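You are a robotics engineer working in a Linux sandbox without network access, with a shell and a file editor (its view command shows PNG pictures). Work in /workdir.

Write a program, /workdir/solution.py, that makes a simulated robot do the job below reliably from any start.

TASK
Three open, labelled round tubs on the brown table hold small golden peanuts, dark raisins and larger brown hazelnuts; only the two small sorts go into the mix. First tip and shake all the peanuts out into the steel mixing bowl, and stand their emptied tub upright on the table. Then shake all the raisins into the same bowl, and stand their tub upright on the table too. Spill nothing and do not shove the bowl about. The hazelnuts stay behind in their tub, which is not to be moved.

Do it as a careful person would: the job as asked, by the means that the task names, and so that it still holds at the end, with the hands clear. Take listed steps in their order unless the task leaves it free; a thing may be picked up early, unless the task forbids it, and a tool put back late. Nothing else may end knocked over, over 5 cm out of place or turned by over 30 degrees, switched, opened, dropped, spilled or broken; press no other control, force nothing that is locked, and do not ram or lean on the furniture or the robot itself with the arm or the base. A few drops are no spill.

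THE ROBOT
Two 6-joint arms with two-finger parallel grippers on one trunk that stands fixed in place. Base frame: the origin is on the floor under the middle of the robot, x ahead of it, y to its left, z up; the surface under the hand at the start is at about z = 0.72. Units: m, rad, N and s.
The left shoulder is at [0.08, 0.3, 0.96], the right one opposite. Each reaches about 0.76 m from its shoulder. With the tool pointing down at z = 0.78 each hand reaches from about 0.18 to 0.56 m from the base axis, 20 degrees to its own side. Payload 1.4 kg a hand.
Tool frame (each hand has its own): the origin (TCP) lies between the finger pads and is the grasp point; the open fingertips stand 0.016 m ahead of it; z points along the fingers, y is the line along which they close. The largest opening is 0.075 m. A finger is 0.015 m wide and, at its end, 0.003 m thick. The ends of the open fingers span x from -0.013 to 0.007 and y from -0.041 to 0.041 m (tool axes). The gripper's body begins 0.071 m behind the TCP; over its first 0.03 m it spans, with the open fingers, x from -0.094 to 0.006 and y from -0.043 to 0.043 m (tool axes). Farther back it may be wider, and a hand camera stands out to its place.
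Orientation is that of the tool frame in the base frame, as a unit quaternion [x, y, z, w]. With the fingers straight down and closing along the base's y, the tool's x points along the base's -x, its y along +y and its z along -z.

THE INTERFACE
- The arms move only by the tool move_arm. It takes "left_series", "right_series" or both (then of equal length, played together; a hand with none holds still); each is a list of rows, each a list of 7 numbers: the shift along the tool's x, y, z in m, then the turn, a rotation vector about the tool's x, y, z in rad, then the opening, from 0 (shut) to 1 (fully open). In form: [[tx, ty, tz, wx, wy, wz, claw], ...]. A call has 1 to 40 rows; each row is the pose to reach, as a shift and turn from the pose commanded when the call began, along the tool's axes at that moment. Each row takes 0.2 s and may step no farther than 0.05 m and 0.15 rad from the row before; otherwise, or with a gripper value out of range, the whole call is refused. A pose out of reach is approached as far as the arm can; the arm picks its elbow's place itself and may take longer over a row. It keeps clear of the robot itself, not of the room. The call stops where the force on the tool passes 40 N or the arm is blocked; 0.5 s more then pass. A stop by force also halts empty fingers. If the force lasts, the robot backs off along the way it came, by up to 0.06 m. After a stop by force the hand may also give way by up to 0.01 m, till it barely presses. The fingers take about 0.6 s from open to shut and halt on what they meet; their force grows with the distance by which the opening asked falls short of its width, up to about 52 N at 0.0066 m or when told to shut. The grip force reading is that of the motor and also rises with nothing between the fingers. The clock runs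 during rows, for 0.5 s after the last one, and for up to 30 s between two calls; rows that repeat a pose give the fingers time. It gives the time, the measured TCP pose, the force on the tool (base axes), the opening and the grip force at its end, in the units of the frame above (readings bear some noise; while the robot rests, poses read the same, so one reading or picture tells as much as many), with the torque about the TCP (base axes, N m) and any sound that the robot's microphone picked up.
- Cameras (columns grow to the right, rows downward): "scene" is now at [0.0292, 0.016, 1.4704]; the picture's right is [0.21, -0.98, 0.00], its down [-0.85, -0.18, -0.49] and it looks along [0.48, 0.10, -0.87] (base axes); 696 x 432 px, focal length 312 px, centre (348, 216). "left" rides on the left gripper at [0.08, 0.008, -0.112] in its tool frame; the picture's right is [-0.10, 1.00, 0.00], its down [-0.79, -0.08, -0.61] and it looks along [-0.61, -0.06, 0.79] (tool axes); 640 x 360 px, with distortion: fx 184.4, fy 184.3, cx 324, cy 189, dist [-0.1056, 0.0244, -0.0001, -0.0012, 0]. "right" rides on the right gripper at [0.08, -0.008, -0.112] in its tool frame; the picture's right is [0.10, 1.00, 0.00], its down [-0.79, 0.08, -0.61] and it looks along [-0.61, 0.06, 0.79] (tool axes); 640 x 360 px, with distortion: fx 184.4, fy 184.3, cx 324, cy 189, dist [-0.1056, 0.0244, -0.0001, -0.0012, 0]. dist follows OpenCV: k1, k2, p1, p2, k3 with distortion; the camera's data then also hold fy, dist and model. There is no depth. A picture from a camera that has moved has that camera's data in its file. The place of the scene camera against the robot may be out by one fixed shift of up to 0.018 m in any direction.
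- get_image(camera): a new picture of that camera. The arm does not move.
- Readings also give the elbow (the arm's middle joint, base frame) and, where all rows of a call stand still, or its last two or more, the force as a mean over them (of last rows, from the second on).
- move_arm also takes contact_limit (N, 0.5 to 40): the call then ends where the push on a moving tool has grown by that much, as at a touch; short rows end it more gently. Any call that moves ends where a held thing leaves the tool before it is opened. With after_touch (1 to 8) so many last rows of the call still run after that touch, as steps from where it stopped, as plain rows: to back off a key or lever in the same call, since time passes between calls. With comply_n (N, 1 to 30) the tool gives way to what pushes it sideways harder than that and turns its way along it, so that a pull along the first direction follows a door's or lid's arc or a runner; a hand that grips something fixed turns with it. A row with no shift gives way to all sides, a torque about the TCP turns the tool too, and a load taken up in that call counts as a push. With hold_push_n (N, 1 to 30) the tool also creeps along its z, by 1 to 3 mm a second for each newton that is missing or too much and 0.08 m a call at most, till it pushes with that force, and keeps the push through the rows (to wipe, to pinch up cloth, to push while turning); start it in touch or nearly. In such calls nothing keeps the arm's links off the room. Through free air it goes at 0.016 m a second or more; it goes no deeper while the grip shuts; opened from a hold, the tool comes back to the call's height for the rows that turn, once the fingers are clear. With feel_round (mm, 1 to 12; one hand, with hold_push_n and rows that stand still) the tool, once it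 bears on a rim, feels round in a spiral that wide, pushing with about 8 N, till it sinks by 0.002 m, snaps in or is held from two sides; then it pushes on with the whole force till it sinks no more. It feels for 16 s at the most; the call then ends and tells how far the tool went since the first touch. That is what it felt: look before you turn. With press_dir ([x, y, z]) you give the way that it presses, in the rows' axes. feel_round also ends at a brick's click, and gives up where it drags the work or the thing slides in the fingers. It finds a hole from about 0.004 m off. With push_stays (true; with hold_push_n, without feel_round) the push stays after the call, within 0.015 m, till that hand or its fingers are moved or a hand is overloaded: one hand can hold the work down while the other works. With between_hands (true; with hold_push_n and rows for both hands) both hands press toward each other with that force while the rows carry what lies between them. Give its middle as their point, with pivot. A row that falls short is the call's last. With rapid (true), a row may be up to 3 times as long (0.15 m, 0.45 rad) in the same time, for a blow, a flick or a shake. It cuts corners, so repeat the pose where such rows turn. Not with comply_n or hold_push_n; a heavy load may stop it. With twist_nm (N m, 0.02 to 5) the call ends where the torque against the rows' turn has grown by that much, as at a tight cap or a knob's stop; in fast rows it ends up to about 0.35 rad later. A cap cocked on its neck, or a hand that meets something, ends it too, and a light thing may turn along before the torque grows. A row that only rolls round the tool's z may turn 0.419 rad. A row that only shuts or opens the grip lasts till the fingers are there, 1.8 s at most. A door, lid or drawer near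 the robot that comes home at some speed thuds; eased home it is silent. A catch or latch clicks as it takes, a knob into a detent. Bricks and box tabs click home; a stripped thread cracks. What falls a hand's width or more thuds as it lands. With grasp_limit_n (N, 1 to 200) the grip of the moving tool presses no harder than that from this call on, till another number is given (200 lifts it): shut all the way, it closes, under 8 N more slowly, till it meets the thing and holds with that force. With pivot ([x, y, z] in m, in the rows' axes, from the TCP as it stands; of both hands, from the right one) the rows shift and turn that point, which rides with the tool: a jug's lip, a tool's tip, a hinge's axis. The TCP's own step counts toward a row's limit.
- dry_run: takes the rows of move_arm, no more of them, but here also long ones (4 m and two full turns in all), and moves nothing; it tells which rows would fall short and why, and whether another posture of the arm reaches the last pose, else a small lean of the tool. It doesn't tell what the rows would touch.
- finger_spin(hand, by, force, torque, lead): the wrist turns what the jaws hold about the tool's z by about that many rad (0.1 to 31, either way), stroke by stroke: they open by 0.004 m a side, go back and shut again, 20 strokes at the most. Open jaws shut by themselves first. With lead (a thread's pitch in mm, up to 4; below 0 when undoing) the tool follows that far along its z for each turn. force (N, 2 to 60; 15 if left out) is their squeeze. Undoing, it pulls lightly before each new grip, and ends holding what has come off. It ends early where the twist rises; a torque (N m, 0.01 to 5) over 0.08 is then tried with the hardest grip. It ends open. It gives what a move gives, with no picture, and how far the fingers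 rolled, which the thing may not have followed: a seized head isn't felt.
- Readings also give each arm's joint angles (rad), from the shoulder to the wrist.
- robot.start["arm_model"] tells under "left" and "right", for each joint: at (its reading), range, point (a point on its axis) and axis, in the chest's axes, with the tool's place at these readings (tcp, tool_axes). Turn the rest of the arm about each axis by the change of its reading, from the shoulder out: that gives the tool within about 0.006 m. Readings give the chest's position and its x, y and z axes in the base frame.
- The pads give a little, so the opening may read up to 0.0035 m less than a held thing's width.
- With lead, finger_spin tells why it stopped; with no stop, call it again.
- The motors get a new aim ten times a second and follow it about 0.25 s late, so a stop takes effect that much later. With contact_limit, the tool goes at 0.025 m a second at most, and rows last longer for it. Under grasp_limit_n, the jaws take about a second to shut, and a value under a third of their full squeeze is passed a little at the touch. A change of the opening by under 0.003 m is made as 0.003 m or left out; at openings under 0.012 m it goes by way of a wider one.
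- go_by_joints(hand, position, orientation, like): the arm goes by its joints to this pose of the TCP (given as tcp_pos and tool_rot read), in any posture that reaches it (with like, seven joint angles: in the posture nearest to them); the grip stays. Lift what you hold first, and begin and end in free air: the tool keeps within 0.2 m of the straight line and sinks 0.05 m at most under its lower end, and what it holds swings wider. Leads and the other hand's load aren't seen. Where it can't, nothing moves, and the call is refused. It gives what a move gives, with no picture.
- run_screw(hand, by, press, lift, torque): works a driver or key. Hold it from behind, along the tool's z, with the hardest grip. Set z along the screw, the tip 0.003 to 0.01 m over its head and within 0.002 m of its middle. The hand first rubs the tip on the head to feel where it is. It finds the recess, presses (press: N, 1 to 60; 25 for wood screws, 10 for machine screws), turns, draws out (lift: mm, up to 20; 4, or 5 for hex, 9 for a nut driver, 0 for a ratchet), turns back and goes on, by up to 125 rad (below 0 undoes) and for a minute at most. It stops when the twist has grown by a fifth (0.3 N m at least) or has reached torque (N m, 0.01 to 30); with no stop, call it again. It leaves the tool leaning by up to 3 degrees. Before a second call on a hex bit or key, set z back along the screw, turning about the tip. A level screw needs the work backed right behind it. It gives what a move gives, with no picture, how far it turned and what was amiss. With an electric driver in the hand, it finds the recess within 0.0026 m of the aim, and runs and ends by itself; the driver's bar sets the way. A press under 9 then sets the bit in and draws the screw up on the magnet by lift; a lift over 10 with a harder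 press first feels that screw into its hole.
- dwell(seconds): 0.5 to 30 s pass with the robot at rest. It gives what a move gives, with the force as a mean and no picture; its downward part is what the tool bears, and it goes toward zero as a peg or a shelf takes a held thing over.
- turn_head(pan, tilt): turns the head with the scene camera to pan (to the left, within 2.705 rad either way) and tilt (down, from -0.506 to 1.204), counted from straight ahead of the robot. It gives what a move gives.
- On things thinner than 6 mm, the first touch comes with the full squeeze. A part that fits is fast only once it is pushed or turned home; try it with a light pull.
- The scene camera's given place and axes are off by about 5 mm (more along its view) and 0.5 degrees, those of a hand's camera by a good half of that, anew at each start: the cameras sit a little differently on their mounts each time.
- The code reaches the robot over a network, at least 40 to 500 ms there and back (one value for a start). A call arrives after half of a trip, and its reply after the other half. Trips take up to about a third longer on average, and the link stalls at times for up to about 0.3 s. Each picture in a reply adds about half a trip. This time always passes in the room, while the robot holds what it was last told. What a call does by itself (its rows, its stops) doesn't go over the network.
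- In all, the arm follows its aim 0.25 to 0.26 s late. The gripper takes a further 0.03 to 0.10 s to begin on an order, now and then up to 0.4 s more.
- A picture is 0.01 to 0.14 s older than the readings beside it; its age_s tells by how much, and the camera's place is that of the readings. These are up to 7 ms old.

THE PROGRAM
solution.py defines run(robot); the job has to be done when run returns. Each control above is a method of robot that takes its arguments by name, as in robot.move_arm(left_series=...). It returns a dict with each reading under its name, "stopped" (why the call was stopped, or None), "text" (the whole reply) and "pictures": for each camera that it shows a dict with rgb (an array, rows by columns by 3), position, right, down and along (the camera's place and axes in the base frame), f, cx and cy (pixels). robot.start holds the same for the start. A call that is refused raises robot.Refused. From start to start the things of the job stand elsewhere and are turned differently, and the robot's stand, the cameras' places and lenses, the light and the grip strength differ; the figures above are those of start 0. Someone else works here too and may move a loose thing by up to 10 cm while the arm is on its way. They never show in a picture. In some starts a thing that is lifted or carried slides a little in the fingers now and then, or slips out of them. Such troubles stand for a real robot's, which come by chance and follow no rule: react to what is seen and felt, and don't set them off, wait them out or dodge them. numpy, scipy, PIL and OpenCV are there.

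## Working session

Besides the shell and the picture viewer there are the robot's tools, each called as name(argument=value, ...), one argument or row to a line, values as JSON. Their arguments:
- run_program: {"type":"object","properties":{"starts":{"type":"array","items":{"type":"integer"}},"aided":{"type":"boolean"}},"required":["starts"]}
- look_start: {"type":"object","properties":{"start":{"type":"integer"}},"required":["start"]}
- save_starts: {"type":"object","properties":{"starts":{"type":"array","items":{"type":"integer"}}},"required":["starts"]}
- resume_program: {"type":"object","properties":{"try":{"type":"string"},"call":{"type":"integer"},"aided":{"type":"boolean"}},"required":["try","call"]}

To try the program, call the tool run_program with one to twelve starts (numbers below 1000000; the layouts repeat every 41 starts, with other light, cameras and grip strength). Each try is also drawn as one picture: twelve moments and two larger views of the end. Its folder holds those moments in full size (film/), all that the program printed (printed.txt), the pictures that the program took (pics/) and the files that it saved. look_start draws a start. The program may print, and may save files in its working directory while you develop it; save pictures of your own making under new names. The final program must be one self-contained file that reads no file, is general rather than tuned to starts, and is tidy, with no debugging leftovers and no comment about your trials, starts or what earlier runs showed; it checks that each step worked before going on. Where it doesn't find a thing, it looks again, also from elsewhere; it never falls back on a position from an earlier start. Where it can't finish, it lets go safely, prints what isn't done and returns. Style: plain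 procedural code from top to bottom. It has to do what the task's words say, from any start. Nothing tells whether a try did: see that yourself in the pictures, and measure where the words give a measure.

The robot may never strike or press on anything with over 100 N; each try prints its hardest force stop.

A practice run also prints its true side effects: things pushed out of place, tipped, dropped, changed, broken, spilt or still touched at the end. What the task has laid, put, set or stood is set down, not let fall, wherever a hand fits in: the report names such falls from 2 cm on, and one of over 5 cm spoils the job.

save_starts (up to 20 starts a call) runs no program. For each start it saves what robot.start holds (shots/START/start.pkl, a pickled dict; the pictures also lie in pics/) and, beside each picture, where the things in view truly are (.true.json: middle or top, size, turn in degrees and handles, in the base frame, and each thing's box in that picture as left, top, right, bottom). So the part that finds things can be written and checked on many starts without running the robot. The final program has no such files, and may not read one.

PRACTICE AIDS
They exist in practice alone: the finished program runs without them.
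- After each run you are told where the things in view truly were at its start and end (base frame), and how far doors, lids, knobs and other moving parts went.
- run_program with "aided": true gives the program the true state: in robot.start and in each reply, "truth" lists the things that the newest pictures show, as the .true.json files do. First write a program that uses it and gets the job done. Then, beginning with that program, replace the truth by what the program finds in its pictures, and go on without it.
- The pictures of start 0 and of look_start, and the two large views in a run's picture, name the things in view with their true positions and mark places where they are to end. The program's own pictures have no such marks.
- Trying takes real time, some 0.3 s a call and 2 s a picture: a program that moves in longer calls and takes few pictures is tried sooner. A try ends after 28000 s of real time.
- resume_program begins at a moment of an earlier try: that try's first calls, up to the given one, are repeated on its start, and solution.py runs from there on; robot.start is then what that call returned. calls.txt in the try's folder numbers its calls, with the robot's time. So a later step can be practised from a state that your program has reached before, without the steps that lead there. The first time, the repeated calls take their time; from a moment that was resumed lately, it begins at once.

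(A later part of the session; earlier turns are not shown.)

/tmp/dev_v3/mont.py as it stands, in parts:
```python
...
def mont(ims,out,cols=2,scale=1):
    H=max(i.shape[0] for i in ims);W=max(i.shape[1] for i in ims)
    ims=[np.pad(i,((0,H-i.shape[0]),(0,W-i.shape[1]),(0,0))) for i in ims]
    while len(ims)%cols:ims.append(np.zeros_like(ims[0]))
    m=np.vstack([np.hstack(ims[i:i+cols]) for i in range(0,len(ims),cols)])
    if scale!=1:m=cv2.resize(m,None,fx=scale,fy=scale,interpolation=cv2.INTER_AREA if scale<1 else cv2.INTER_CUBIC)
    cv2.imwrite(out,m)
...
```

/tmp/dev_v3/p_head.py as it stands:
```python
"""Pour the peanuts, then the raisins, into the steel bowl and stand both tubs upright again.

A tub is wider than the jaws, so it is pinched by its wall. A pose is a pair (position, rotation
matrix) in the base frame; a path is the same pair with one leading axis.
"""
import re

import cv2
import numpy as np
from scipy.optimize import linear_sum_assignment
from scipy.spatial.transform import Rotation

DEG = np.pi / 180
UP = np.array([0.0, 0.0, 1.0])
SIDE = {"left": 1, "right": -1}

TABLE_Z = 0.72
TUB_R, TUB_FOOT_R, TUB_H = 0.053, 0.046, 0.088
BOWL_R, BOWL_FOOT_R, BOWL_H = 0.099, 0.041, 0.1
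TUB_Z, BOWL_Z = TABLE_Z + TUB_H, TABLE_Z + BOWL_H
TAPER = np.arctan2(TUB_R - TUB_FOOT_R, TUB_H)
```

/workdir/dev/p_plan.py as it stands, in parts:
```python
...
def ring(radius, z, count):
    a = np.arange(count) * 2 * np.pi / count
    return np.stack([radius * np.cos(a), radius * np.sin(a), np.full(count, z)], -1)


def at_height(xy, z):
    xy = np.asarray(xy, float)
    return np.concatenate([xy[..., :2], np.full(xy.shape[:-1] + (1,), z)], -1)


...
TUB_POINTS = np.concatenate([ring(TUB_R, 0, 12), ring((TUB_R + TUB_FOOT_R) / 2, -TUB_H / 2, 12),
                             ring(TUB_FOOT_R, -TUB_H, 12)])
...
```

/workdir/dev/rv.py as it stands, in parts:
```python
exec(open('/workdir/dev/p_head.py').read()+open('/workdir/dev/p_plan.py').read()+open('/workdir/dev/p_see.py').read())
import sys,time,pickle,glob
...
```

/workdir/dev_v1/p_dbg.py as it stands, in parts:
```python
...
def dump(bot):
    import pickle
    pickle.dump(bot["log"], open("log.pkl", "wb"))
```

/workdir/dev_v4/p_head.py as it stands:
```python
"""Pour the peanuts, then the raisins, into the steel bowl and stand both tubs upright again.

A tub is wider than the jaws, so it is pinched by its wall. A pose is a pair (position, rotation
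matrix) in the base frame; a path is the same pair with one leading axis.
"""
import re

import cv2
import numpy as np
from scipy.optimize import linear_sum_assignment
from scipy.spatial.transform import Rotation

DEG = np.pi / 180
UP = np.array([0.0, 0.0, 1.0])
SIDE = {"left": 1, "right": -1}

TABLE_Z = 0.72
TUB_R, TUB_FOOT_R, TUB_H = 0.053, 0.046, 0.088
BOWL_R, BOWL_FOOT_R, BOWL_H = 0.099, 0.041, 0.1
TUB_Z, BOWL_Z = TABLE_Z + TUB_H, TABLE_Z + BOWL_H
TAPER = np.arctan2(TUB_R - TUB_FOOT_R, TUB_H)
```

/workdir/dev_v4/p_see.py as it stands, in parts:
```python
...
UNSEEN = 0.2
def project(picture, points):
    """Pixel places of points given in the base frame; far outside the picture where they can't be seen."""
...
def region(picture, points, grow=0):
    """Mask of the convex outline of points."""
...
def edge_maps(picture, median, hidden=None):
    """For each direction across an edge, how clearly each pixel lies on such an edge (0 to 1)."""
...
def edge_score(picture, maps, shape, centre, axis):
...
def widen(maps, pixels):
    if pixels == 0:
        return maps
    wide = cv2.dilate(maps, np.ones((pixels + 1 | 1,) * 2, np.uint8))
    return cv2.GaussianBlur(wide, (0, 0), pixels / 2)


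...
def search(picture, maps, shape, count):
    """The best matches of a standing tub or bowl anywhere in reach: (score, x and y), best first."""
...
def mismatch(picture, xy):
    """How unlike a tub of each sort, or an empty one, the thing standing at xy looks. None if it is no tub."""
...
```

run_program(
  starts=[31,32,33,34,35,36,37,38,39,40],
)

```text
start 31: the program ran to its end; ended at 284 s after 158 calls; force stops 0; side effects: none; picture: runs/027_start31/film.png
truly, at the start (base frame, m): tub of peanuts middle [0.578, -0.025, 0.764], turned -169.0 degrees; steel mixing bowl middle [0.494, 0.212, 0.77], turned -109.0 degrees; brown table top [0.728, 0.33, 0.72], turned -90.0 degrees; tub of raisins middle [0.765, 0.138, 0.764], turned 87.0 degrees; flour scoop middle [0.773, -0.25, 0.736], turned -90.0 degrees; tub of hazelnuts middle [0.783, 0.27, 0.764], turned -90.0 degrees; clear tub middle [0.7, 0.539, 0.747], turned -90.0 degrees
truly, at the end (base frame, m): tub of peanuts middle [0.545, -0.043, 0.764], turned 173.0 degrees; steel mixing bowl middle [0.494, 0.212, 0.77], turned -109.0 degrees; brown table top [0.728, 0.33, 0.72], turned -90.0 degrees; tub of raisins middle [0.572, 0.489, 0.764], turned 156.0 degrees
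truly, parts that move: right box latch turns from 0 (shut) to 80 (open) degrees: 0 at the start, 0 to 0 on the way, 0 at the end; storage box handle turns from 0 (shut) to 180 (open) degrees: -0 at the start, -0 to -0 on the way, -0 at the end; left box latch turns from 0 (shut) to 80 (open) degrees: 0 at the start, 0 to 0 on the way, 0 at the end
Not seen standing at the end: hazelnuts

start 32: the program ran to its end; ended at 238 s after 112 calls; force stops 0; side effects: none; picture: runs/027_start32/film.png
truly, at the start (base frame, m): tub of peanuts middle [0.611, -0.163, 0.764], turned 170.0 degrees; steel mixing bowl middle [0.477, 0.019, 0.77], turned 86.0 degrees; brown table top [0.778, 0.33, 0.72], turned -90.0 degrees; tub of raisins middle [0.765, 0.08, 0.764], turned -55.0 degrees; tub of hazelnuts middle [0.748, 0.27, 0.764], turned -90.0 degrees; flour scoop middle [0.738, -0.25, 0.736], turned -90.0 degrees; clear tub middle [0.75, 0.539, 0.747], turned -90.0 degrees
truly, at the end (base frame, m): tub of peanuts middle [0.579, -0.254, 0.764], turned -131.0 degrees; steel mixing bowl middle [0.477, 0.019, 0.77], turned 86.0 degrees; brown table top [0.778, 0.33, 0.72], turned -90.0 degrees; tub of raisins middle [0.567, 0.277, 0.764], turned -131.0 degrees
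truly, parts that move: right box latch turns from 0 (shut) to 80 (open) degrees: 0 at the start, 0 to 0 on the way, 0 at the end; kitchen scale tare button slides from 0 (shut) to 2 (open) mm: -0 at the start, -0 to -0 on the way, -0 at the end; storage box handle turns from 0 (shut) to 180 (open) degrees: -0 at the start, -0 to -0 on the way, -0 at the end

start 33: the program ran to its end; ended at 207 s after 106 calls; force stops 0; side effects: none; picture: runs/027_start33/film.png
truly, at the start (base frame, m): tub of peanuts middle [0.292, -0.54, 0.764], turned -171.0 degrees; steel mixing bowl middle [0.408, -0.309, 0.77], turned 124.0 degrees; brown table top [0.748, -0.281, 0.72], turned -135.0 degrees; tub of raisins middle [0.6, -0.537, 0.764], turned 21.0 degrees; flour scoop middle [0.306, -0.712, 0.736], turned -135.0 degrees; clear tub middle [0.377, -0.825, 0.747], turned -45.0 degrees
truly, at the end (base frame, m): tub of peanuts middle [0.46, -0.661, 0.764], turned 141.0 degrees; steel mixing bowl middle [0.408, -0.309, 0.77], turned 124.0 degrees; brown table top [0.748, -0.281, 0.72], turned -135.0 degrees; tub of raisins middle [0.595, -0.537, 0.764], turned 6.0 degrees; flour scoop middle [0.306, -0.712, 0.736], turned -135.0 degrees
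truly, parts that move: kitchen scale tare button slides from 0 (shut) to 2 (open) mm: -0 at the start, -0 to -0 on the way, -0 at the end; right box latch turns from 0 (shut) to 80 (open) degrees: 0 at the start, 0 to 0 on the way, 0 at the end

start 34: the program ran to its end; ended at 230 s after 107 calls; force stops 0; side effects: none; picture: runs/027_start34/film.png
truly, at the start (base frame, m): tub of peanuts middle [0.462, -0.031, 0.764], turned 90.0 degrees; steel mixing bowl middle [0.356, 0.174, 0.77], turned -119.0 degrees; brown table top [0.678, 0.33, 0.72], turned -90.0 degrees; tub of raisins middle [0.64, 0.119, 0.764], turned 69.0 degrees; tub of hazelnuts middle [0.68, 0.324, 0.764], turned -90.0 degrees; flour scoop middle [0.67, -0.196, 0.736], turned -90.0 degrees; clear tub middle [0.651, 0.539, 0.747], turned -90.0 degrees; right box latch middle [0.801, 0.414, 0.835], turned to 0.0 degrees (shut 0.0, open 80.0); clear tub middle [0.8, -0.226, 0.747], turned 0.0 degrees
truly, at the end (base frame, m): tub of peanuts middle [0.475, -0.169, 0.764], turned 54.0 degrees; steel mixing bowl middle [0.356, 0.174, 0.77], turned -119.0 degrees; tub of raisins middle [0.625, 0.108, 0.764], turned 59.0 degrees
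truly, parts that move: right box latch turns from 0 (shut) to 80 (open) degrees: 0 at the start, 0 to 0 on the way, 0 at the end; kitchen scale tare button slides from 0 (shut) to 2 (open) mm: -0 at the start, -0 to -0 on the way, -0 at the end

start 35: the program ran to its end; ended at 248 s after 134 calls; force stops 0; side effects: none; picture: runs/027_start35/film.png
truly, at the start (base frame, m): tub of peanuts middle [0.419, -0.156, 0.764], turned 164.0 degrees; steel mixing bowl middle [0.446, 0.16, 0.77], turned 91.0 degrees; brown table top [0.678, 0.33, 0.72], turned -90.0 degrees; tub of raisins middle [0.646, 0.083, 0.764], turned 39.0 degrees; tub of hazelnuts middle [0.615, 0.27, 0.764], turned -90.0 degrees; flour scoop middle [0.605, -0.25, 0.736], turned -90.0 degrees; clear tub middle [0.735, -0.28, 0.747], turned 0.0 degrees; clear tub middle [0.651, 0.539, 0.747], turned -90.0 degrees; right box latch middle [0.801, 0.414, 0.835], turned to 0.0 degrees (shut 0.0, open 80.0)
truly, at the end (base frame, m): tub of peanuts middle [0.426, -0.126, 0.764], turned 139.0 degrees; steel mixing bowl middle [0.446, 0.16, 0.77], turned 91.0 degrees; brown table top [0.678, 0.33, 0.72], turned -90.0 degrees; tub of raisins middle [0.614, -0.008, 0.764], turned 1.0 degrees
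truly, parts that move: right box latch turns from 0 (shut) to 80 (open) degrees: 0 at the start, 0 to 0 on the way, 0 at the end; kitchen scale tare button slides from 0 (shut) to 2 (open) mm: -0 at the start, -0 to -0 on the way, -0 at the end
Starting over: the tub is not where it was seen

start 36: the program ran to its end; ended at 397 s after 201 calls; force stops 0; side effects: none; picture: runs/027_start36/film.png
truly, at the start (base frame, m): tub of peanuts middle [0.695, -0.084, 0.764], turned -85.0 degrees; steel mixing bowl middle [0.492, 0.204, 0.77], turned 78.0 degrees; brown table top [0.778, 0.33, 0.72], turned -90.0 degrees; tub of raisins middle [0.762, 0.106, 0.764], turned 118.0 degrees
truly, at the end (base frame, m): tub of peanuts middle [0.565, -0.037, 0.764], turned -48.0 degrees; steel mixing bowl middle [0.492, 0.204, 0.77], turned 79.0 degrees; brown table top [0.778, 0.33, 0.72], turned -90.0 degrees; tub of raisins middle [0.567, 0.499, 0.764], turned -148.0 degrees
truly, parts that move: kitchen scale tare button slides from 0 (shut) to 2 (open) mm: -0 at the start, -0 to -0 on the way, -0 at the end; right box latch turns from 0 (shut) to 80 (open) degrees: 0 at the start, 0 to 0 on the way, 0 at the end; storage box handle turns from 0 (shut) to 180 (open) degrees: -0 at the start, -0 to -0 on the way, -0 at the end; left box latch turns from 0 (shut) to 80 (open) degrees: 0 at the start, 0 to 0 on the way, 0 at the end
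Starting over: the tub is not where it was seen
Not seen standing at the end: hazelnuts

start 37: the program ran to its end; ended at 300 s after 167 calls; force stops 0; side effects: none; picture: runs/027_start37/film.png
truly, at the start (base frame, m): tub of peanuts middle [0.739, -0.077, 0.764], turned -29.0 degrees; steel mixing bowl middle [0.46, 0.222, 0.77], turned 98.0 degrees; brown table top [0.728, 0.33, 0.72], turned -90.0 degrees; tub of raisins middle [0.733, 0.094, 0.764], turned 160.0 degrees; tub of hazelnuts middle [0.764, 0.27, 0.764], turned -90.0 degrees; flour scoop middle [0.754, -0.25, 0.736], turned -90.0 degrees; clear tub middle [0.7, 0.539, 0.747], turned -90.0 degrees
truly, at the end (base frame, m): tub of peanuts middle [0.543, -0.069, 0.764], turned -23.0 degrees; steel mixing bowl middle [0.46, 0.222, 0.77], turned 98.0 degrees; brown table top [0.728, 0.33, 0.72], turned -90.0 degrees; tub of raisins middle [0.529, 0.483, 0.764], turned -129.0 degrees
truly, parts that move: kitchen scale tare button slides from 0 (shut) to 2 (open) mm: -0 at the start, -0 to -0 on the way, -0 at the end; right box latch turns from 0 (shut) to 80 (open) degrees: 0 at the start, 0 to 0 on the way, 0 at the end; storage box handle turns from 0 (shut) to 180 (open) degrees: -0 at the start, -0 to -0 on the way, -0 at the end; left box latch turns from 0 (shut) to 80 (open) degrees: 0 at the start, 0 to 0 on the way, 0 at the end

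start 38: the program ran to its end; ended at 353 s after 168 calls; force stops 0; side effects: none; picture: runs/027_start38/film.png
truly, at the start (base frame, m): tub of peanuts middle [0.511, -0.082, 0.764], turned -5.0 degrees; steel mixing bowl middle [0.432, 0.116, 0.77], turned 0.0 degrees; brown table top [0.728, 0.33, 0.72], turned -90.0 degrees; tub of raisins middle [0.644, 0.086, 0.764], turned -152.0 degrees; tub of hazelnuts middle [0.671, 0.27, 0.764], turned -90.0 degrees; flour scoop middle [0.661, -0.25, 0.736], turned -90.0 degrees; clear tub middle [0.7, 0.539, 0.747], turned -90.0 degrees; clear tub middle [0.791, -0.28, 0.747], turned 0.0 degrees
truly, at the end (base frame, m): tub of peanuts middle [0.507, 0.314, 0.764], turned -9.0 degrees; steel mixing bowl middle [0.432, 0.116, 0.77], turned 0.0 degrees; brown table top [0.728, 0.33, 0.72], turned -90.0 degrees; tub of raisins middle [0.443, -0.13, 0.764], turned -149.0 degrees
truly, parts that move: right box latch turns from 0 (shut) to 80 (open) degrees: 0 at the start, 0 to 0 on the way, 0 at the end
Starting over: the bowl is not where it was seen

start 39: the program ran to its end; ended at 237 s after 125 calls; force stops 0; side effects: none; picture: runs/027_start39/film.png
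truly, at the start (base frame, m): tub of peanuts middle [0.467, -0.109, 0.764], turned -138.0 degrees; steel mixing bowl middle [0.415, 0.144, 0.77], turned 0.0 degrees; brown table top [0.728, 0.33, 0.72], turned -90.0 degrees; tub of raisins middle [0.72, 0.047, 0.764], turned -143.0 degrees; tub of hazelnuts middle [0.647, 0.27, 0.764], turned -90.0 degrees; flour scoop middle [0.637, -0.25, 0.736], turned -90.0 degrees; clear tub middle [0.767, -0.28, 0.747], turned 0.0 degrees; clear tub middle [0.7, 0.539, 0.747], turned -90.0 degrees
truly, at the end (base frame, m): tub of peanuts middle [0.451, -0.099, 0.764], turned -116.0 degrees; steel mixing bowl middle [0.415, 0.144, 0.77], turned 0.0 degrees; brown table top [0.728, 0.33, 0.72], turned -90.0 degrees; tub of raisins middle [0.555, 0.499, 0.764], turned -46.0 degrees
truly, parts that move: right box latch turns from 0 (shut) to 80 (open) degrees: 0 at the start, 0 to 0 on the way, 0 at the end; kitchen scale tare button slides from 0 (shut) to 2 (open) mm: -0 at the start, -0 to -0 on the way, -0 at the end; storage box handle turns from 0 (shut) to 180 (open) degrees: -0 at the start, -0 to -0 on the way, -0 at the end; left box latch turns from 0 (shut) to 80 (open) degrees: 0 at the start, 0 to 0 on the way, 0 at the end
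Starting over: the tub is not where it was seen

start 40: the program ran to its end; ended at 238 s after 133 calls; force stops 0; side effects: none; picture: runs/027_start40/film.png
truly, at the start (base frame, m): tub of peanuts middle [0.782, -0.119, 0.764], turned -2.0 degrees; steel mixing bowl middle [0.459, 0.07, 0.77], turned -63.0 degrees; brown table top [0.728, 0.28, 0.72], turned -90.0 degrees; tub of raisins middle [0.713, 0.039, 0.764], turned -111.0 degrees; flour scoop middle [0.72, -0.332, 0.736], turned -90.0 degrees; tub of hazelnuts middle [0.73, 0.188, 0.764], turned -90.0 degrees; clear tub middle [0.7, 0.489, 0.747], turned -90.0 degrees
truly, at the end (base frame, m): tub of peanuts middle [0.624, -0.16, 0.764], turned -19.0 degrees; steel mixing bowl middle [0.459, 0.07, 0.77], turned -63.0 degrees; brown table top [0.728, 0.28, 0.72], turned -90.0 degrees; tub of raisins middle [0.577, 0.305, 0.764], turned -37.0 degrees
truly, parts that move: kitchen scale tare button slides from 0 (shut) to 2 (open) mm: -0 at the start, -0 to -0 on the way, -0 at the end; right box latch turns from 0 (shut) to 80 (open) degrees: 0 at the start, 0 to 0 on the way, 0 at the end; storage box handle turns from 0 (shut) to 180 (open) degrees: -0 at the start, -0 to -0 on the way, -0 at the end; left box latch turns from 0 (shut) to 80 (open) degrees: 0 at the start, 0 to 0 on the way, 0 at the end
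Starting over: the tub is not where it was seen
```

```bash
cd /workdir && ls runs/027_start31/film runs/027_start31/pics | head -70; cat dev/mont.py
```

```text
runs/027_start31/film:
00_0s.png
01_18s.png
02_36s.png
03_57s.png
04_75s.png
05_99s.png
06_132s.png
07_142s.png
08_169s.png
09_207s.png
10_254s.png
11_284s.png

runs/027_start31/pics:
000_left.json
000_left.png
000_right.json
000_right.png
000_scene.json
000_scene.png
008_scene.json
008_scene.png
011_scene.json
011_scene.png
014_scene.json
014_scene.png
017_left.json
017_left.png
022_right.json
022_right.png
029_scene.json
029_scene.png
031_left.json
031_left.png
036_left.json
036_left.png
050_left.json
050_left.png
059_scene.json
059_scene.png
063_left.json
063_left.png
070_left.json
070_left.png
074_left.json
074_left.png
091_scene.json
091_scene.png
094_scene.json
094_scene.png
097_scene.json
097_scene.png
100_left.json
100_left.png
105_right.json
105_right.png
111_scene.json
111_scene.png
113_left.json
113_left.png
120_left.json
120_left.png
136_left.json
136_left.png
142_scene.json
142_scene.png
145_left.json
145_left.png
151_left.json
import sys,pickle,cv2,numpy as np
def mont(ims,out,cols=2,scale=1):
    H=max(i.shape[0] for i in ims);W=max(i.shape[1] for i in ims)
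    ims=[np.pad(i,((0,H-i.shape[0]),(0,W-i.shape[1]),(0,0))) for i in ims]
    while len(ims)%cols:ims.append(np.zeros_like(ims[0]))
    m=np.vstack([np.hstack(ims[i:i+cols]) for i in range(0,len(ims),cols)])
    if scale!=1:m=cv2.resize(m,None,fx=scale,fy=scale,interpolation=cv2.INTER_AREA if scale<1 else cv2.INTER_CUBIC)
    cv2.imwrite(out,m)
def lab(rgb,t,g=0.75):
    im=(255*(rgb[:,:,::-1]/255.)**g).astype(np.uint8).copy();cv2.putText(im,str(t),(5,20),0,.6,(0,255,255),2);return im
if __name__=='__main__':
    log=pickle.load(open(sys.argv[1]+'/log.pkl','rb'))
    tags=sys.argv[2].split(',')
    ims=[lab(list(r['pictures'].values())[0]['rgb'],t) for t,r in log if t in tags and r.get('pictures')]
    mont(ims,'/workdir/dev/m0.png',int(sys.argv[3]) if len(sys.argv)>3 else 2)
```

```bash
cd /workdir && cat > dev/t_end.py <<'E'
# usage: t_end.py RUN  -> for each start: last scene picture (table region, brightened)
import sys,glob,cv2,json,numpy as np
sys.path.insert(0,'/workdir/dev')
exec(open('/workdir/dev/p_head.py').read()+open('/workdir/dev/p_plan.py').read()+open('/workdir/dev/p_see.py').read())
from mont import mont
def load(f):
    j=json.load(open(f[:-4]+'.json'));p={k:(np.array(v) if isinstance(v,list) else v) for k,v in j.items()}
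    p['rgb']=cv2.imread(f)[...,::-1].copy();return p
if __name__=='__main__':
  ims=[]
  runs=sorted(glob.glob(f'/workdir/runs/{sys.argv[1]}_*'),key=lambda r:int(r.split('start')[1]))
  for r in runs[int(sys.argv[2]):int(sys.argv[3])]:
    fs=sorted(glob.glob(r+'/pics/*_scene.png'))
    ps=[load(f) for f in fs[-3:]]
    p=[q for q in ps if abs(q['along'][1])<.05][-1]
    b=search(p,edge_maps(p,3),'bowl',5)[0][1]
    u,v=project(p,at_height(b+[.1,0],.77)).astype(int)
    im=cv2.copyMakeBorder(p['rgb'],200,200,200,200,0)[v+200-80:v+200+85,u+200-190:u+200+170]
    im=cv2.resize((255*(im[...,::-1]/255.)**.7).astype(np.uint8),None,fx=2.2,fy=2.2,interpolation=cv2.INTER_CUBIC)
    cv2.putText(im,r.split('start')[1],(5,25),0,.8,(0,255,255),2);ims.append(im)
  mont(ims,'/workdir/dev/m0.png',2)
E
cat runs/027_start31/pics/008_scene.json | head -c 600; python3 dev/t_end.py 027 0 6; cp dev/m0.png dev/m1.png; python3 dev/t_end.py 027 6 10
```

```text
{"position": [0.0392, 0.0002, 1.4788], "right": [0.0015, -1.0, 0.0], "down": [-0.8137, -0.0012, -0.5812], "along": [0.5812, 0.0009, -0.8137], "f": 323.8, "cx": 348.0, "cy": 216.0, "age_s": 0.029}
```

View /workdir/dev/m1.png

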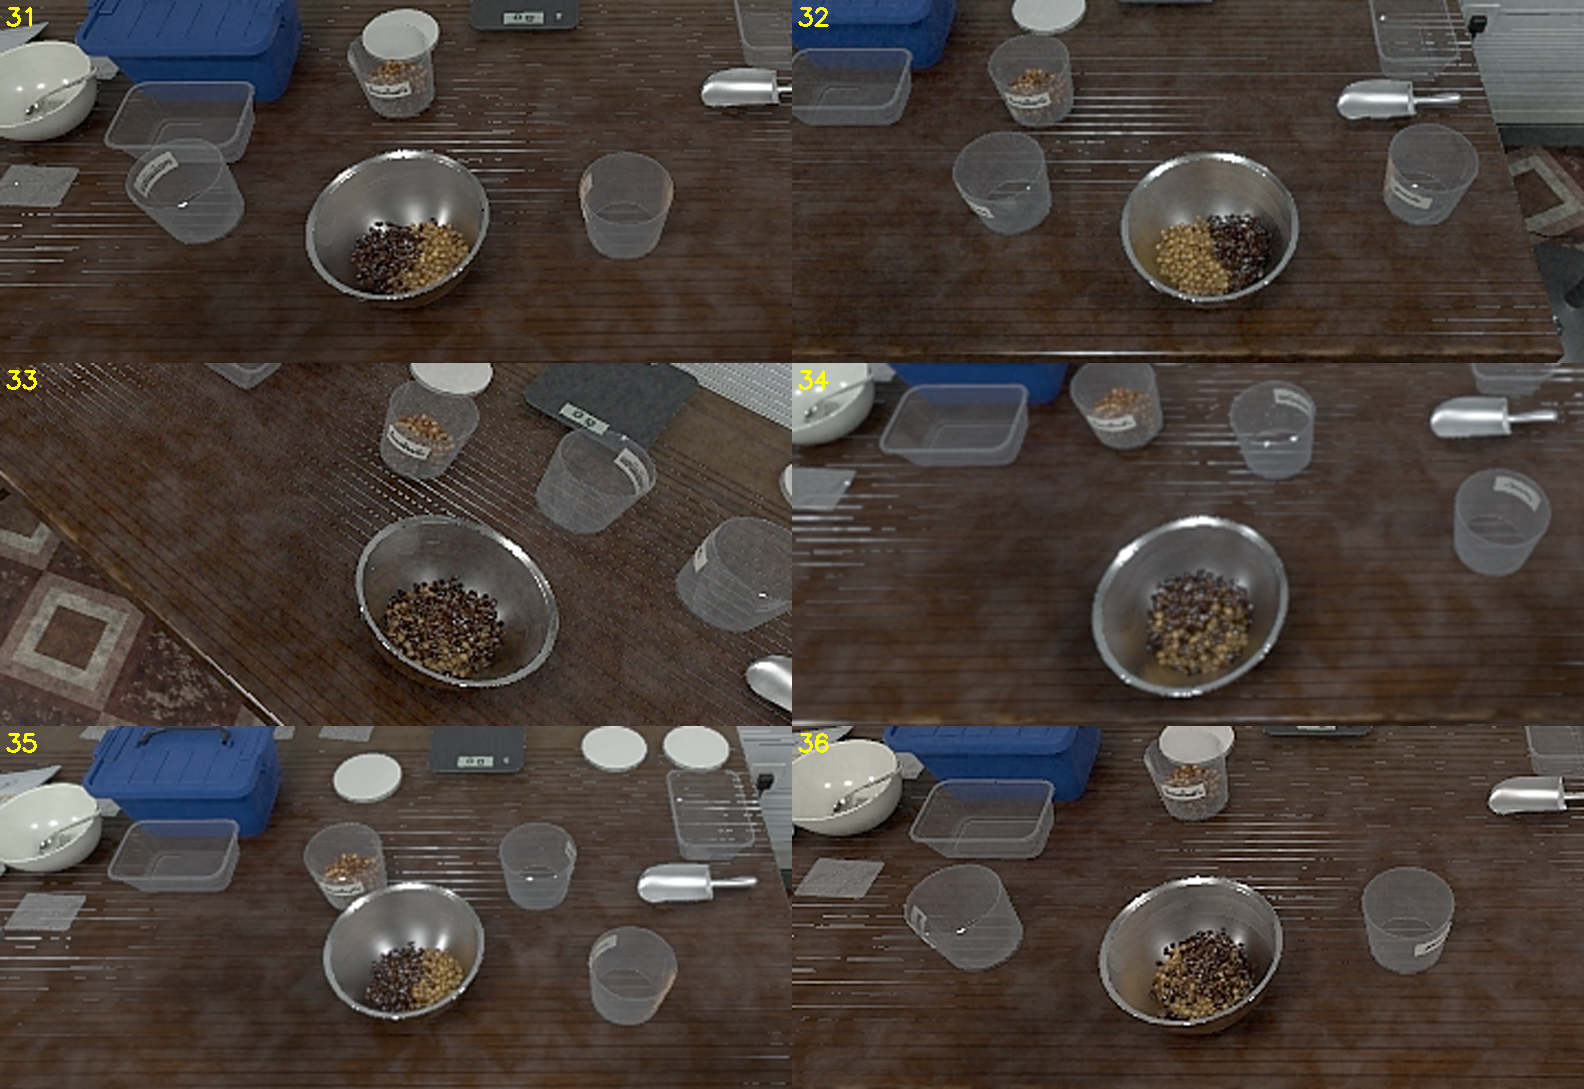

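View /workdir/dev/m0.png

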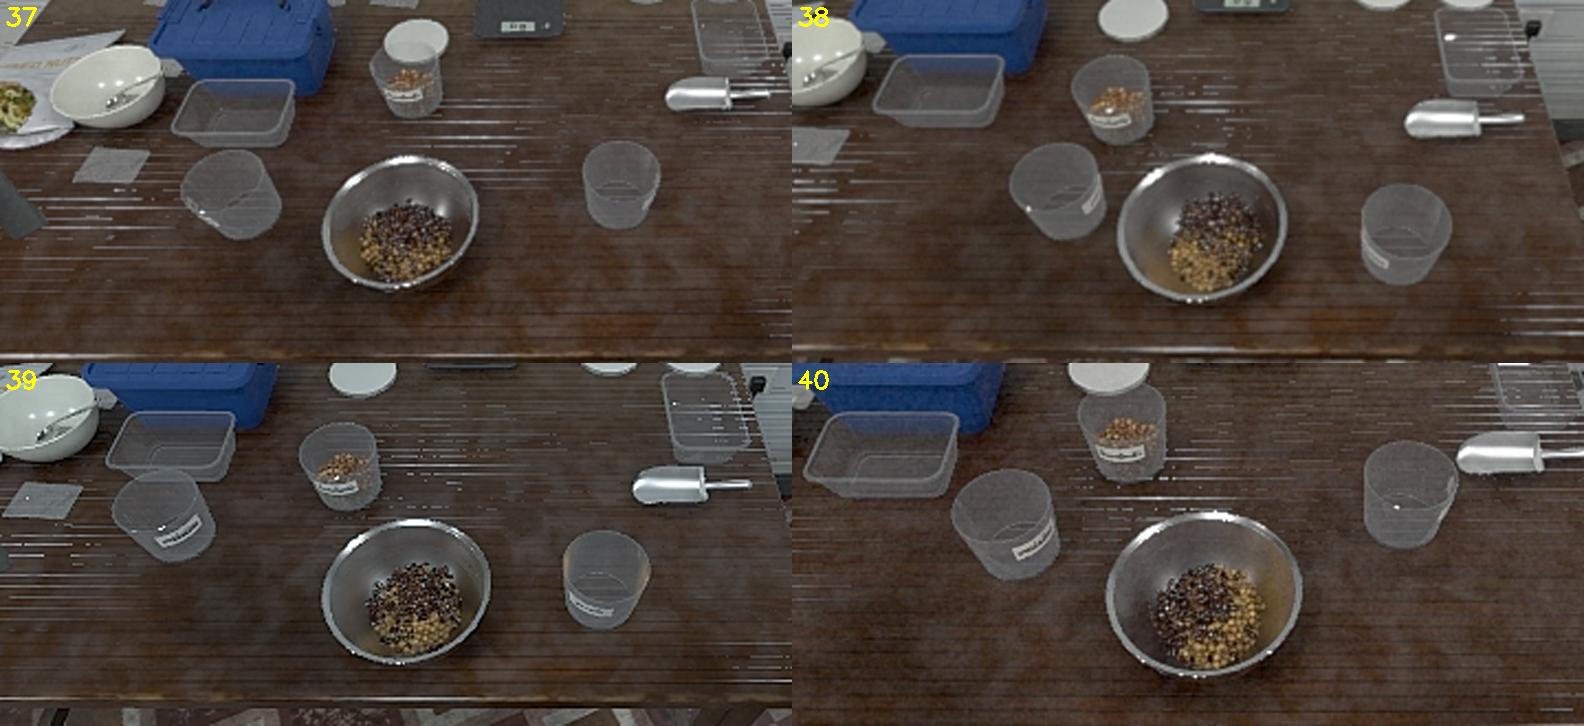

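```bash
cd /workdir && cat > dev/t_hz.py <<'E'
exec(open('/workdir/dev/t_end.py').read().split("if __name__")[0])
np.set_printoptions(precision=3,suppress=True)
ims=[]
for r,xy in (('027_start31',[.783,.27]),('027_start36',[.80,.27])):
    fs=sorted(glob.glob(f'/workdir/runs/{r}/pics/*.png'))[3:8]
    for f in fs:
        p=load(f);m=edge_maps(p,3)
        c=[(round(s,2),q) for s,q in search(p,m,'tub',20) if np.linalg.norm(q-xy)<.07]
        o=''
        for s,q in c[:2]:
            centre=at_height(q,TUB_Z);body=region(p,centre+TUB_POINTS*[.9,.9,1]);mouth=region(p,centre+ring(.045,0,12))
            around=region(p,centre+TUB_POINTS,4)&~region(p,centre+TUB_POINTS,1);b=p['rgb'][...,2]+1.
            if body.sum()>20:o+=f" s{s} {q} body/around {np.median(b[body])/np.percentile(b[around],30):.2f} mouth/body {np.percentile(b[mouth],20)/np.percentile(b[body],15):.2f} {mismatch(p,q)}"
        print(f[-14:],o)
        u,v=np.clip(project(p,at_height(xy,.77)).astype(int),0,[639,359])
        im=cv2.copyMakeBorder(p['rgb'],200,200,200,200,0)[v+150:v+250,u+150:u+250]
        ims.append(cv2.resize((255*(im[...,::-1]/255.)**.7).astype(np.uint8),None,fx=2.6,fy=2.6,interpolation=cv2.INTER_CUBIC))
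mont(ims,'/workdir/dev/m0.png',5)
E
python3 dev/t_hz.py; cat dev/t_survey.py; ls shots | wc -l; ls shots | tr '\n' ' '
```

```text
/008_scene.png  s0.61 [0.848 0.274] body/around 5.09 mouth/body 3.59 None s0.6 [0.816 0.288] body/around 3.67 mouth/body 1.22 {'peanuts': np.float64(11.463778895445536), 'hazelnuts': np.float64(1.722034989803587), 'raisins': np.float64(2.0649708418303447), 'empty': np.float64(9.44595561286808)}
/011_scene.png  s0.62 [0.846 0.282] body/around 5.88 mouth/body 3.24 None s0.61 [0.812 0.284] body/around 3.73 mouth/body 1.16 {'peanuts': np.float64(11.536390138174268), 'hazelnuts': np.float64(1.6848237246749243), 'raisins': np.float64(2.0959802294375636), 'empty': np.float64(9.341151652843775)}
/014_scene.png  s0.59 [0.842 0.276] body/around 5.16 mouth/body 3.43 None s0.48 [0.746 0.25 ] body/around 1.89 mouth/body 2.21 None
s/017_left.png  s0.57 [0.738 0.274] body/around 2.03 mouth/body 1.30 {'peanuts': np.float64(13.629688976265847), 'hazelnuts': np.float64(3.8140211046250636), 'raisins': np.float64(0.3216490794791138), 'empty': np.float64(5.800161513782446)} s0.52 [0.806 0.29 ] body/around 2.39 mouth/body 0.93 {'peanuts': np.float64(6.945093457943924), 'hazelnuts': np.float64(96.46975484220609), 'raisins': np.float64(12.919489806953559), 'empty': np.float64(0.0)}
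/022_right.png 
/008_scene.png  s0.62 [0.862 0.282] body/around 3.41 mouth/body 1.29 {'peanuts': np.float64(12.299671857378668), 'hazelnuts': np.float64(2.1268840268840328), 'raisins': np.float64(1.7275966442633064), 'empty': np.float64(8.914640010714592)} s0.47 [0.78  0.254] body/around 1.89 mouth/body 2.57 None
/012_scene.png  s0.61 [0.852 0.284] body/around 3.17 mouth/body 1.21 {'peanuts': np.float64(11.796363489308082), 'hazelnuts': np.float64(2.1089018392174106), 'raisins': np.float64(1.742581800652158), 'empty': np.float64(8.6969066707681)} s0.47 [0.78  0.262] body/around 1.82 mouth/body 2.43 None
/016_scene.png  s0.62 [0.858 0.278] body/around 3.66 mouth/body 1.27 {'peanuts': np.float64(11.81110384682746), 'hazelnuts': np.float64(2.0444923165302296), 'raisins': np.float64(1.7962564028914756), 'empty': np.float64(9.039517927172822)}
s/019_left.png  s0.59 [0.8   0.274] body/around 2.61 mouth/body 2.52 None
/025_right.png 
exec(open('/workdir/dev/rv.py').read().split("if __name__")[0])
for r in sorted(glob.glob('/workdir/runs/'+sys.argv[1]+'_start*')):
    r=r.split('/')[-1]
    try: es=[e for e in L(r) if e['tag']=='survey' and e['camera']=='scene']
    except Exception: continue
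    if not es: continue
    e=es[0];pic=e['picture'];f=find_things(pic,("peanuts","raisins","hazelnuts"),{},[])
    maps=edge_maps(pic,3);ms=search(pic,maps,'tub',20)
    o=r
    for t in e['truth'] or []:
        n='bowl' if t['name'].startswith('steel') else t['name'][7:] if t['name'].startswith('tub of') else None
        if n:
            sc=max([s for s,xy in ms if np.linalg.norm(xy-t['centre'][:2])<.05] or [0]) if n!='bowl' else search(pic,maps,'bowl',5)[0][0]
            o+=f" {n[:3]} "+(str(((f[n]-t['centre'][:2])*1000).round().astype(int)) if n in f else 'MISSING')+f" {sc:.2f}"
    print(o,flush=True)
31
0 1 10 11 12 13 14 15 16 17 18 19 2 20 21 22 23 24 25 26 27 28 29 3 30 4 5 6 7 8 9 
```

View /workdir/dev/m0.png

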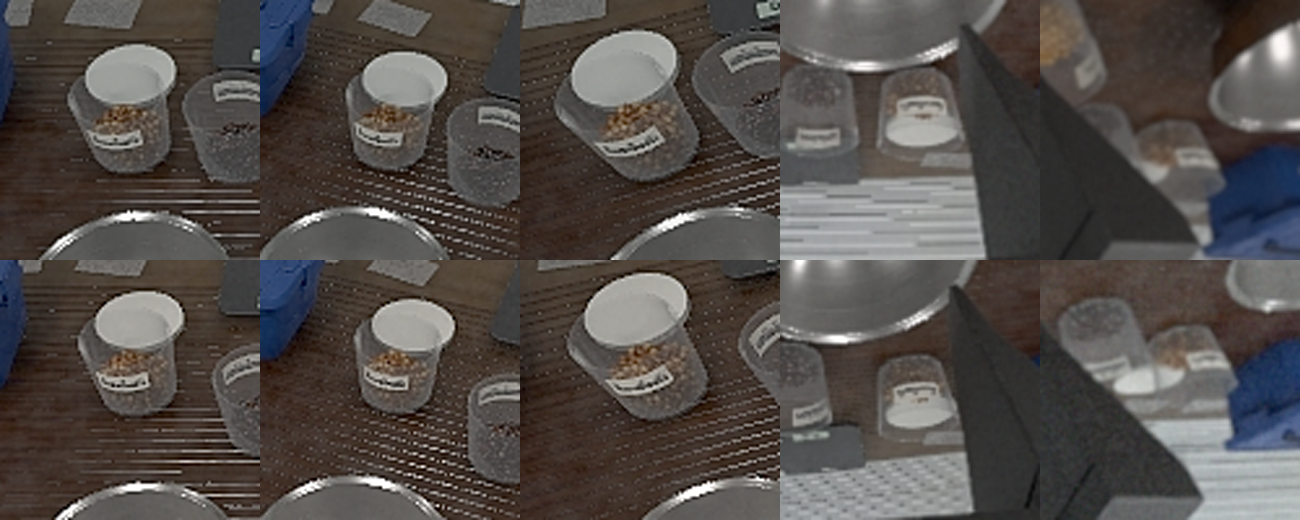

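```bash
cd /workdir && cat > dev/t_hz2.py <<'E'
exec(open('/workdir/dev/t_end.py').read().split("if __name__")[0])
np.set_printoptions(precision=2,suppress=True,linewidth=200)
def white_mask(p,k):
    blue=cv2.medianBlur(p['rgb'],5)[...,2]+1.
    table=np.percentile(blue[region(p,at_height([[.4,-.3],[.4,.4],[.8,.4],[.8,-.3]],TABLE_Z))],40)
    return cv2.morphologyEx((blue>k*table).astype(np.uint8),cv2.MORPH_OPEN,np.ones((7,7),np.uint8))>0,table
ims=[]
for r,xy in (('027_start31',[.783,.27]),('027_start36',[.80,.27])):
    f=sorted(glob.glob(f'/workdir/runs/{r}/pics/*.png'))[3]
    p=load(f);m=edge_maps(p,3);w,t=white_mask(p,3.7)
    m2=m.copy();m2[cv2.dilate(w.astype(np.uint8),np.ones((5,5),np.uint8))>0]=UNSEEN
    xs=np.arange(.76,.88,.008);ys=np.arange(.25,.3,.004)
    g=np.stack(np.meshgrid(xs,ys,indexing='ij'),-1)
    print(r,t);print(xs)
    for mm in (m,m2):print(edge_score(p,widen(mm,1),'tub',at_height(g,TUB_Z),UP).max(1))
    im=p['rgb'][...,::-1].copy();im[w,2]=255;ims.append(im)
    u,v=project(p,at_height(xy,.77)).astype(int)
    print(p['rgb'][v-30:v+25:3,u,2])
mont(ims,'/workdir/dev/m0.png',2)
E
python3 dev/t_hz2.py
```

```text
027_start31 19.0
[0.76 0.77 0.78 0.78 0.79 0.8  0.81 0.82 0.82 0.83 0.84 0.85 0.86 0.86 0.87]
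[0.37 0.43 0.43 0.43 0.45 0.54 0.57 0.57 0.51 0.51 0.58 0.59 0.55 0.43 0.32]
[0.39 0.45 0.45 0.45 0.48 0.54 0.55 0.54 0.45 0.38 0.33 0.33 0.31 0.29 0.29]
[131 134 124 125 123 120 118  69  40  25  41  64 124  41  48  68   7  18  20]
027_start36 21.0
[0.76 0.77 0.78 0.78 0.79 0.8  0.81 0.82 0.82 0.83 0.84 0.85 0.86 0.86 0.87]
[0.36 0.41 0.44 0.45 0.39 0.35 0.4  0.45 0.45 0.46 0.49 0.58 0.58 0.59 0.53]
[0.36 0.41 0.43 0.42 0.36 0.36 0.42 0.48 0.48 0.48 0.51 0.56 0.55 0.54 0.45]
[132 133 135 130 126  26  35  43  64 102  70  67  32  34  11  13  14  23  18]
```

View /workdir/dev/m0.png

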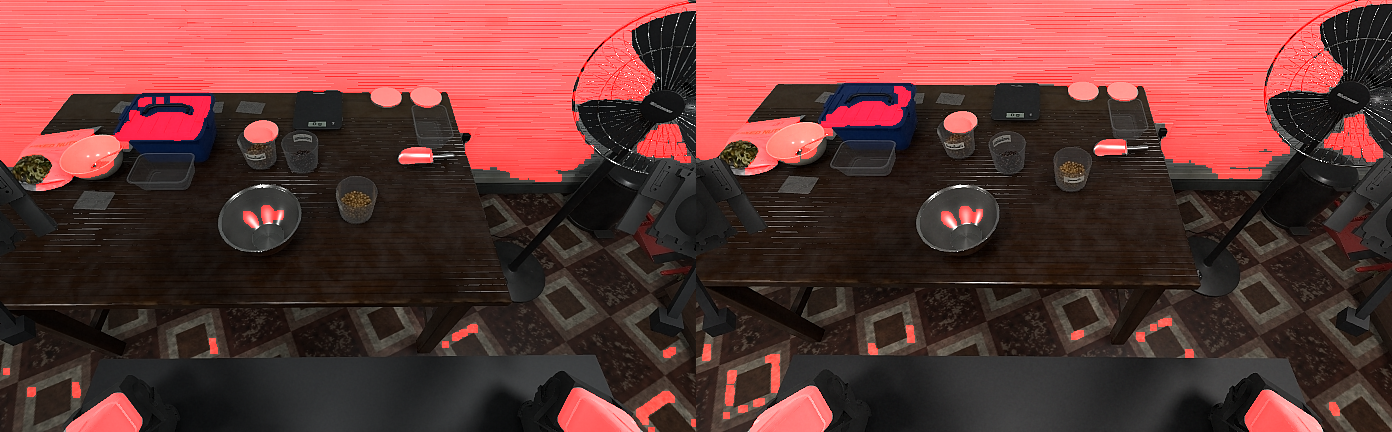

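```bash
cd /workdir && cat > dev/t_hz3.py <<'E'
# compares mismatch variants on all logged survey/watch scene pictures
exec(open('/workdir/dev/t_end.py').read().split("if __name__")[0])
import pickle,os
from multiprocessing import Pool
def job(a):
    tag,pic,truth=a
    maps=edge_maps(pic,3)
    return tag,pic,truth,search(pic,maps,'bowl',5)[0],search(pic,maps,'tub',20)
if __name__=='__main__':
    J=[]
    for r in sorted(glob.glob('/workdir/runs/02[01246]_*')):
        es=[e for e in pickle.load(open(r+'/log.pkl','rb')) if e['tag']=='survey' and e.get('camera')=='scene']
        for i,e in enumerate(es):
            if i in(0,len(es)-1,len(es)//2):J.append((r[14:]+f'#{i}/{len(es)}',e['picture'],e['truth']))
    for r in sorted(glob.glob('/workdir/runs/027_*')):
        fs=sorted(glob.glob(r+'/pics/*_scene.png'))
        for f in (fs[1:4] if r[-2:] in('31','36') else fs[1:2])+fs[-1:]:J.append((f[14:],load(f),None))
    with Pool(2) as P:out=P.map(job,J)
    pickle.dump(out,open('/workdir/dev/surv.pkl','wb'));print(len(out))
E
time python3 dev/t_hz3.py
```

```text
186
real	2m32.364s
user	4m22.903s
sys	0m22.807s
```

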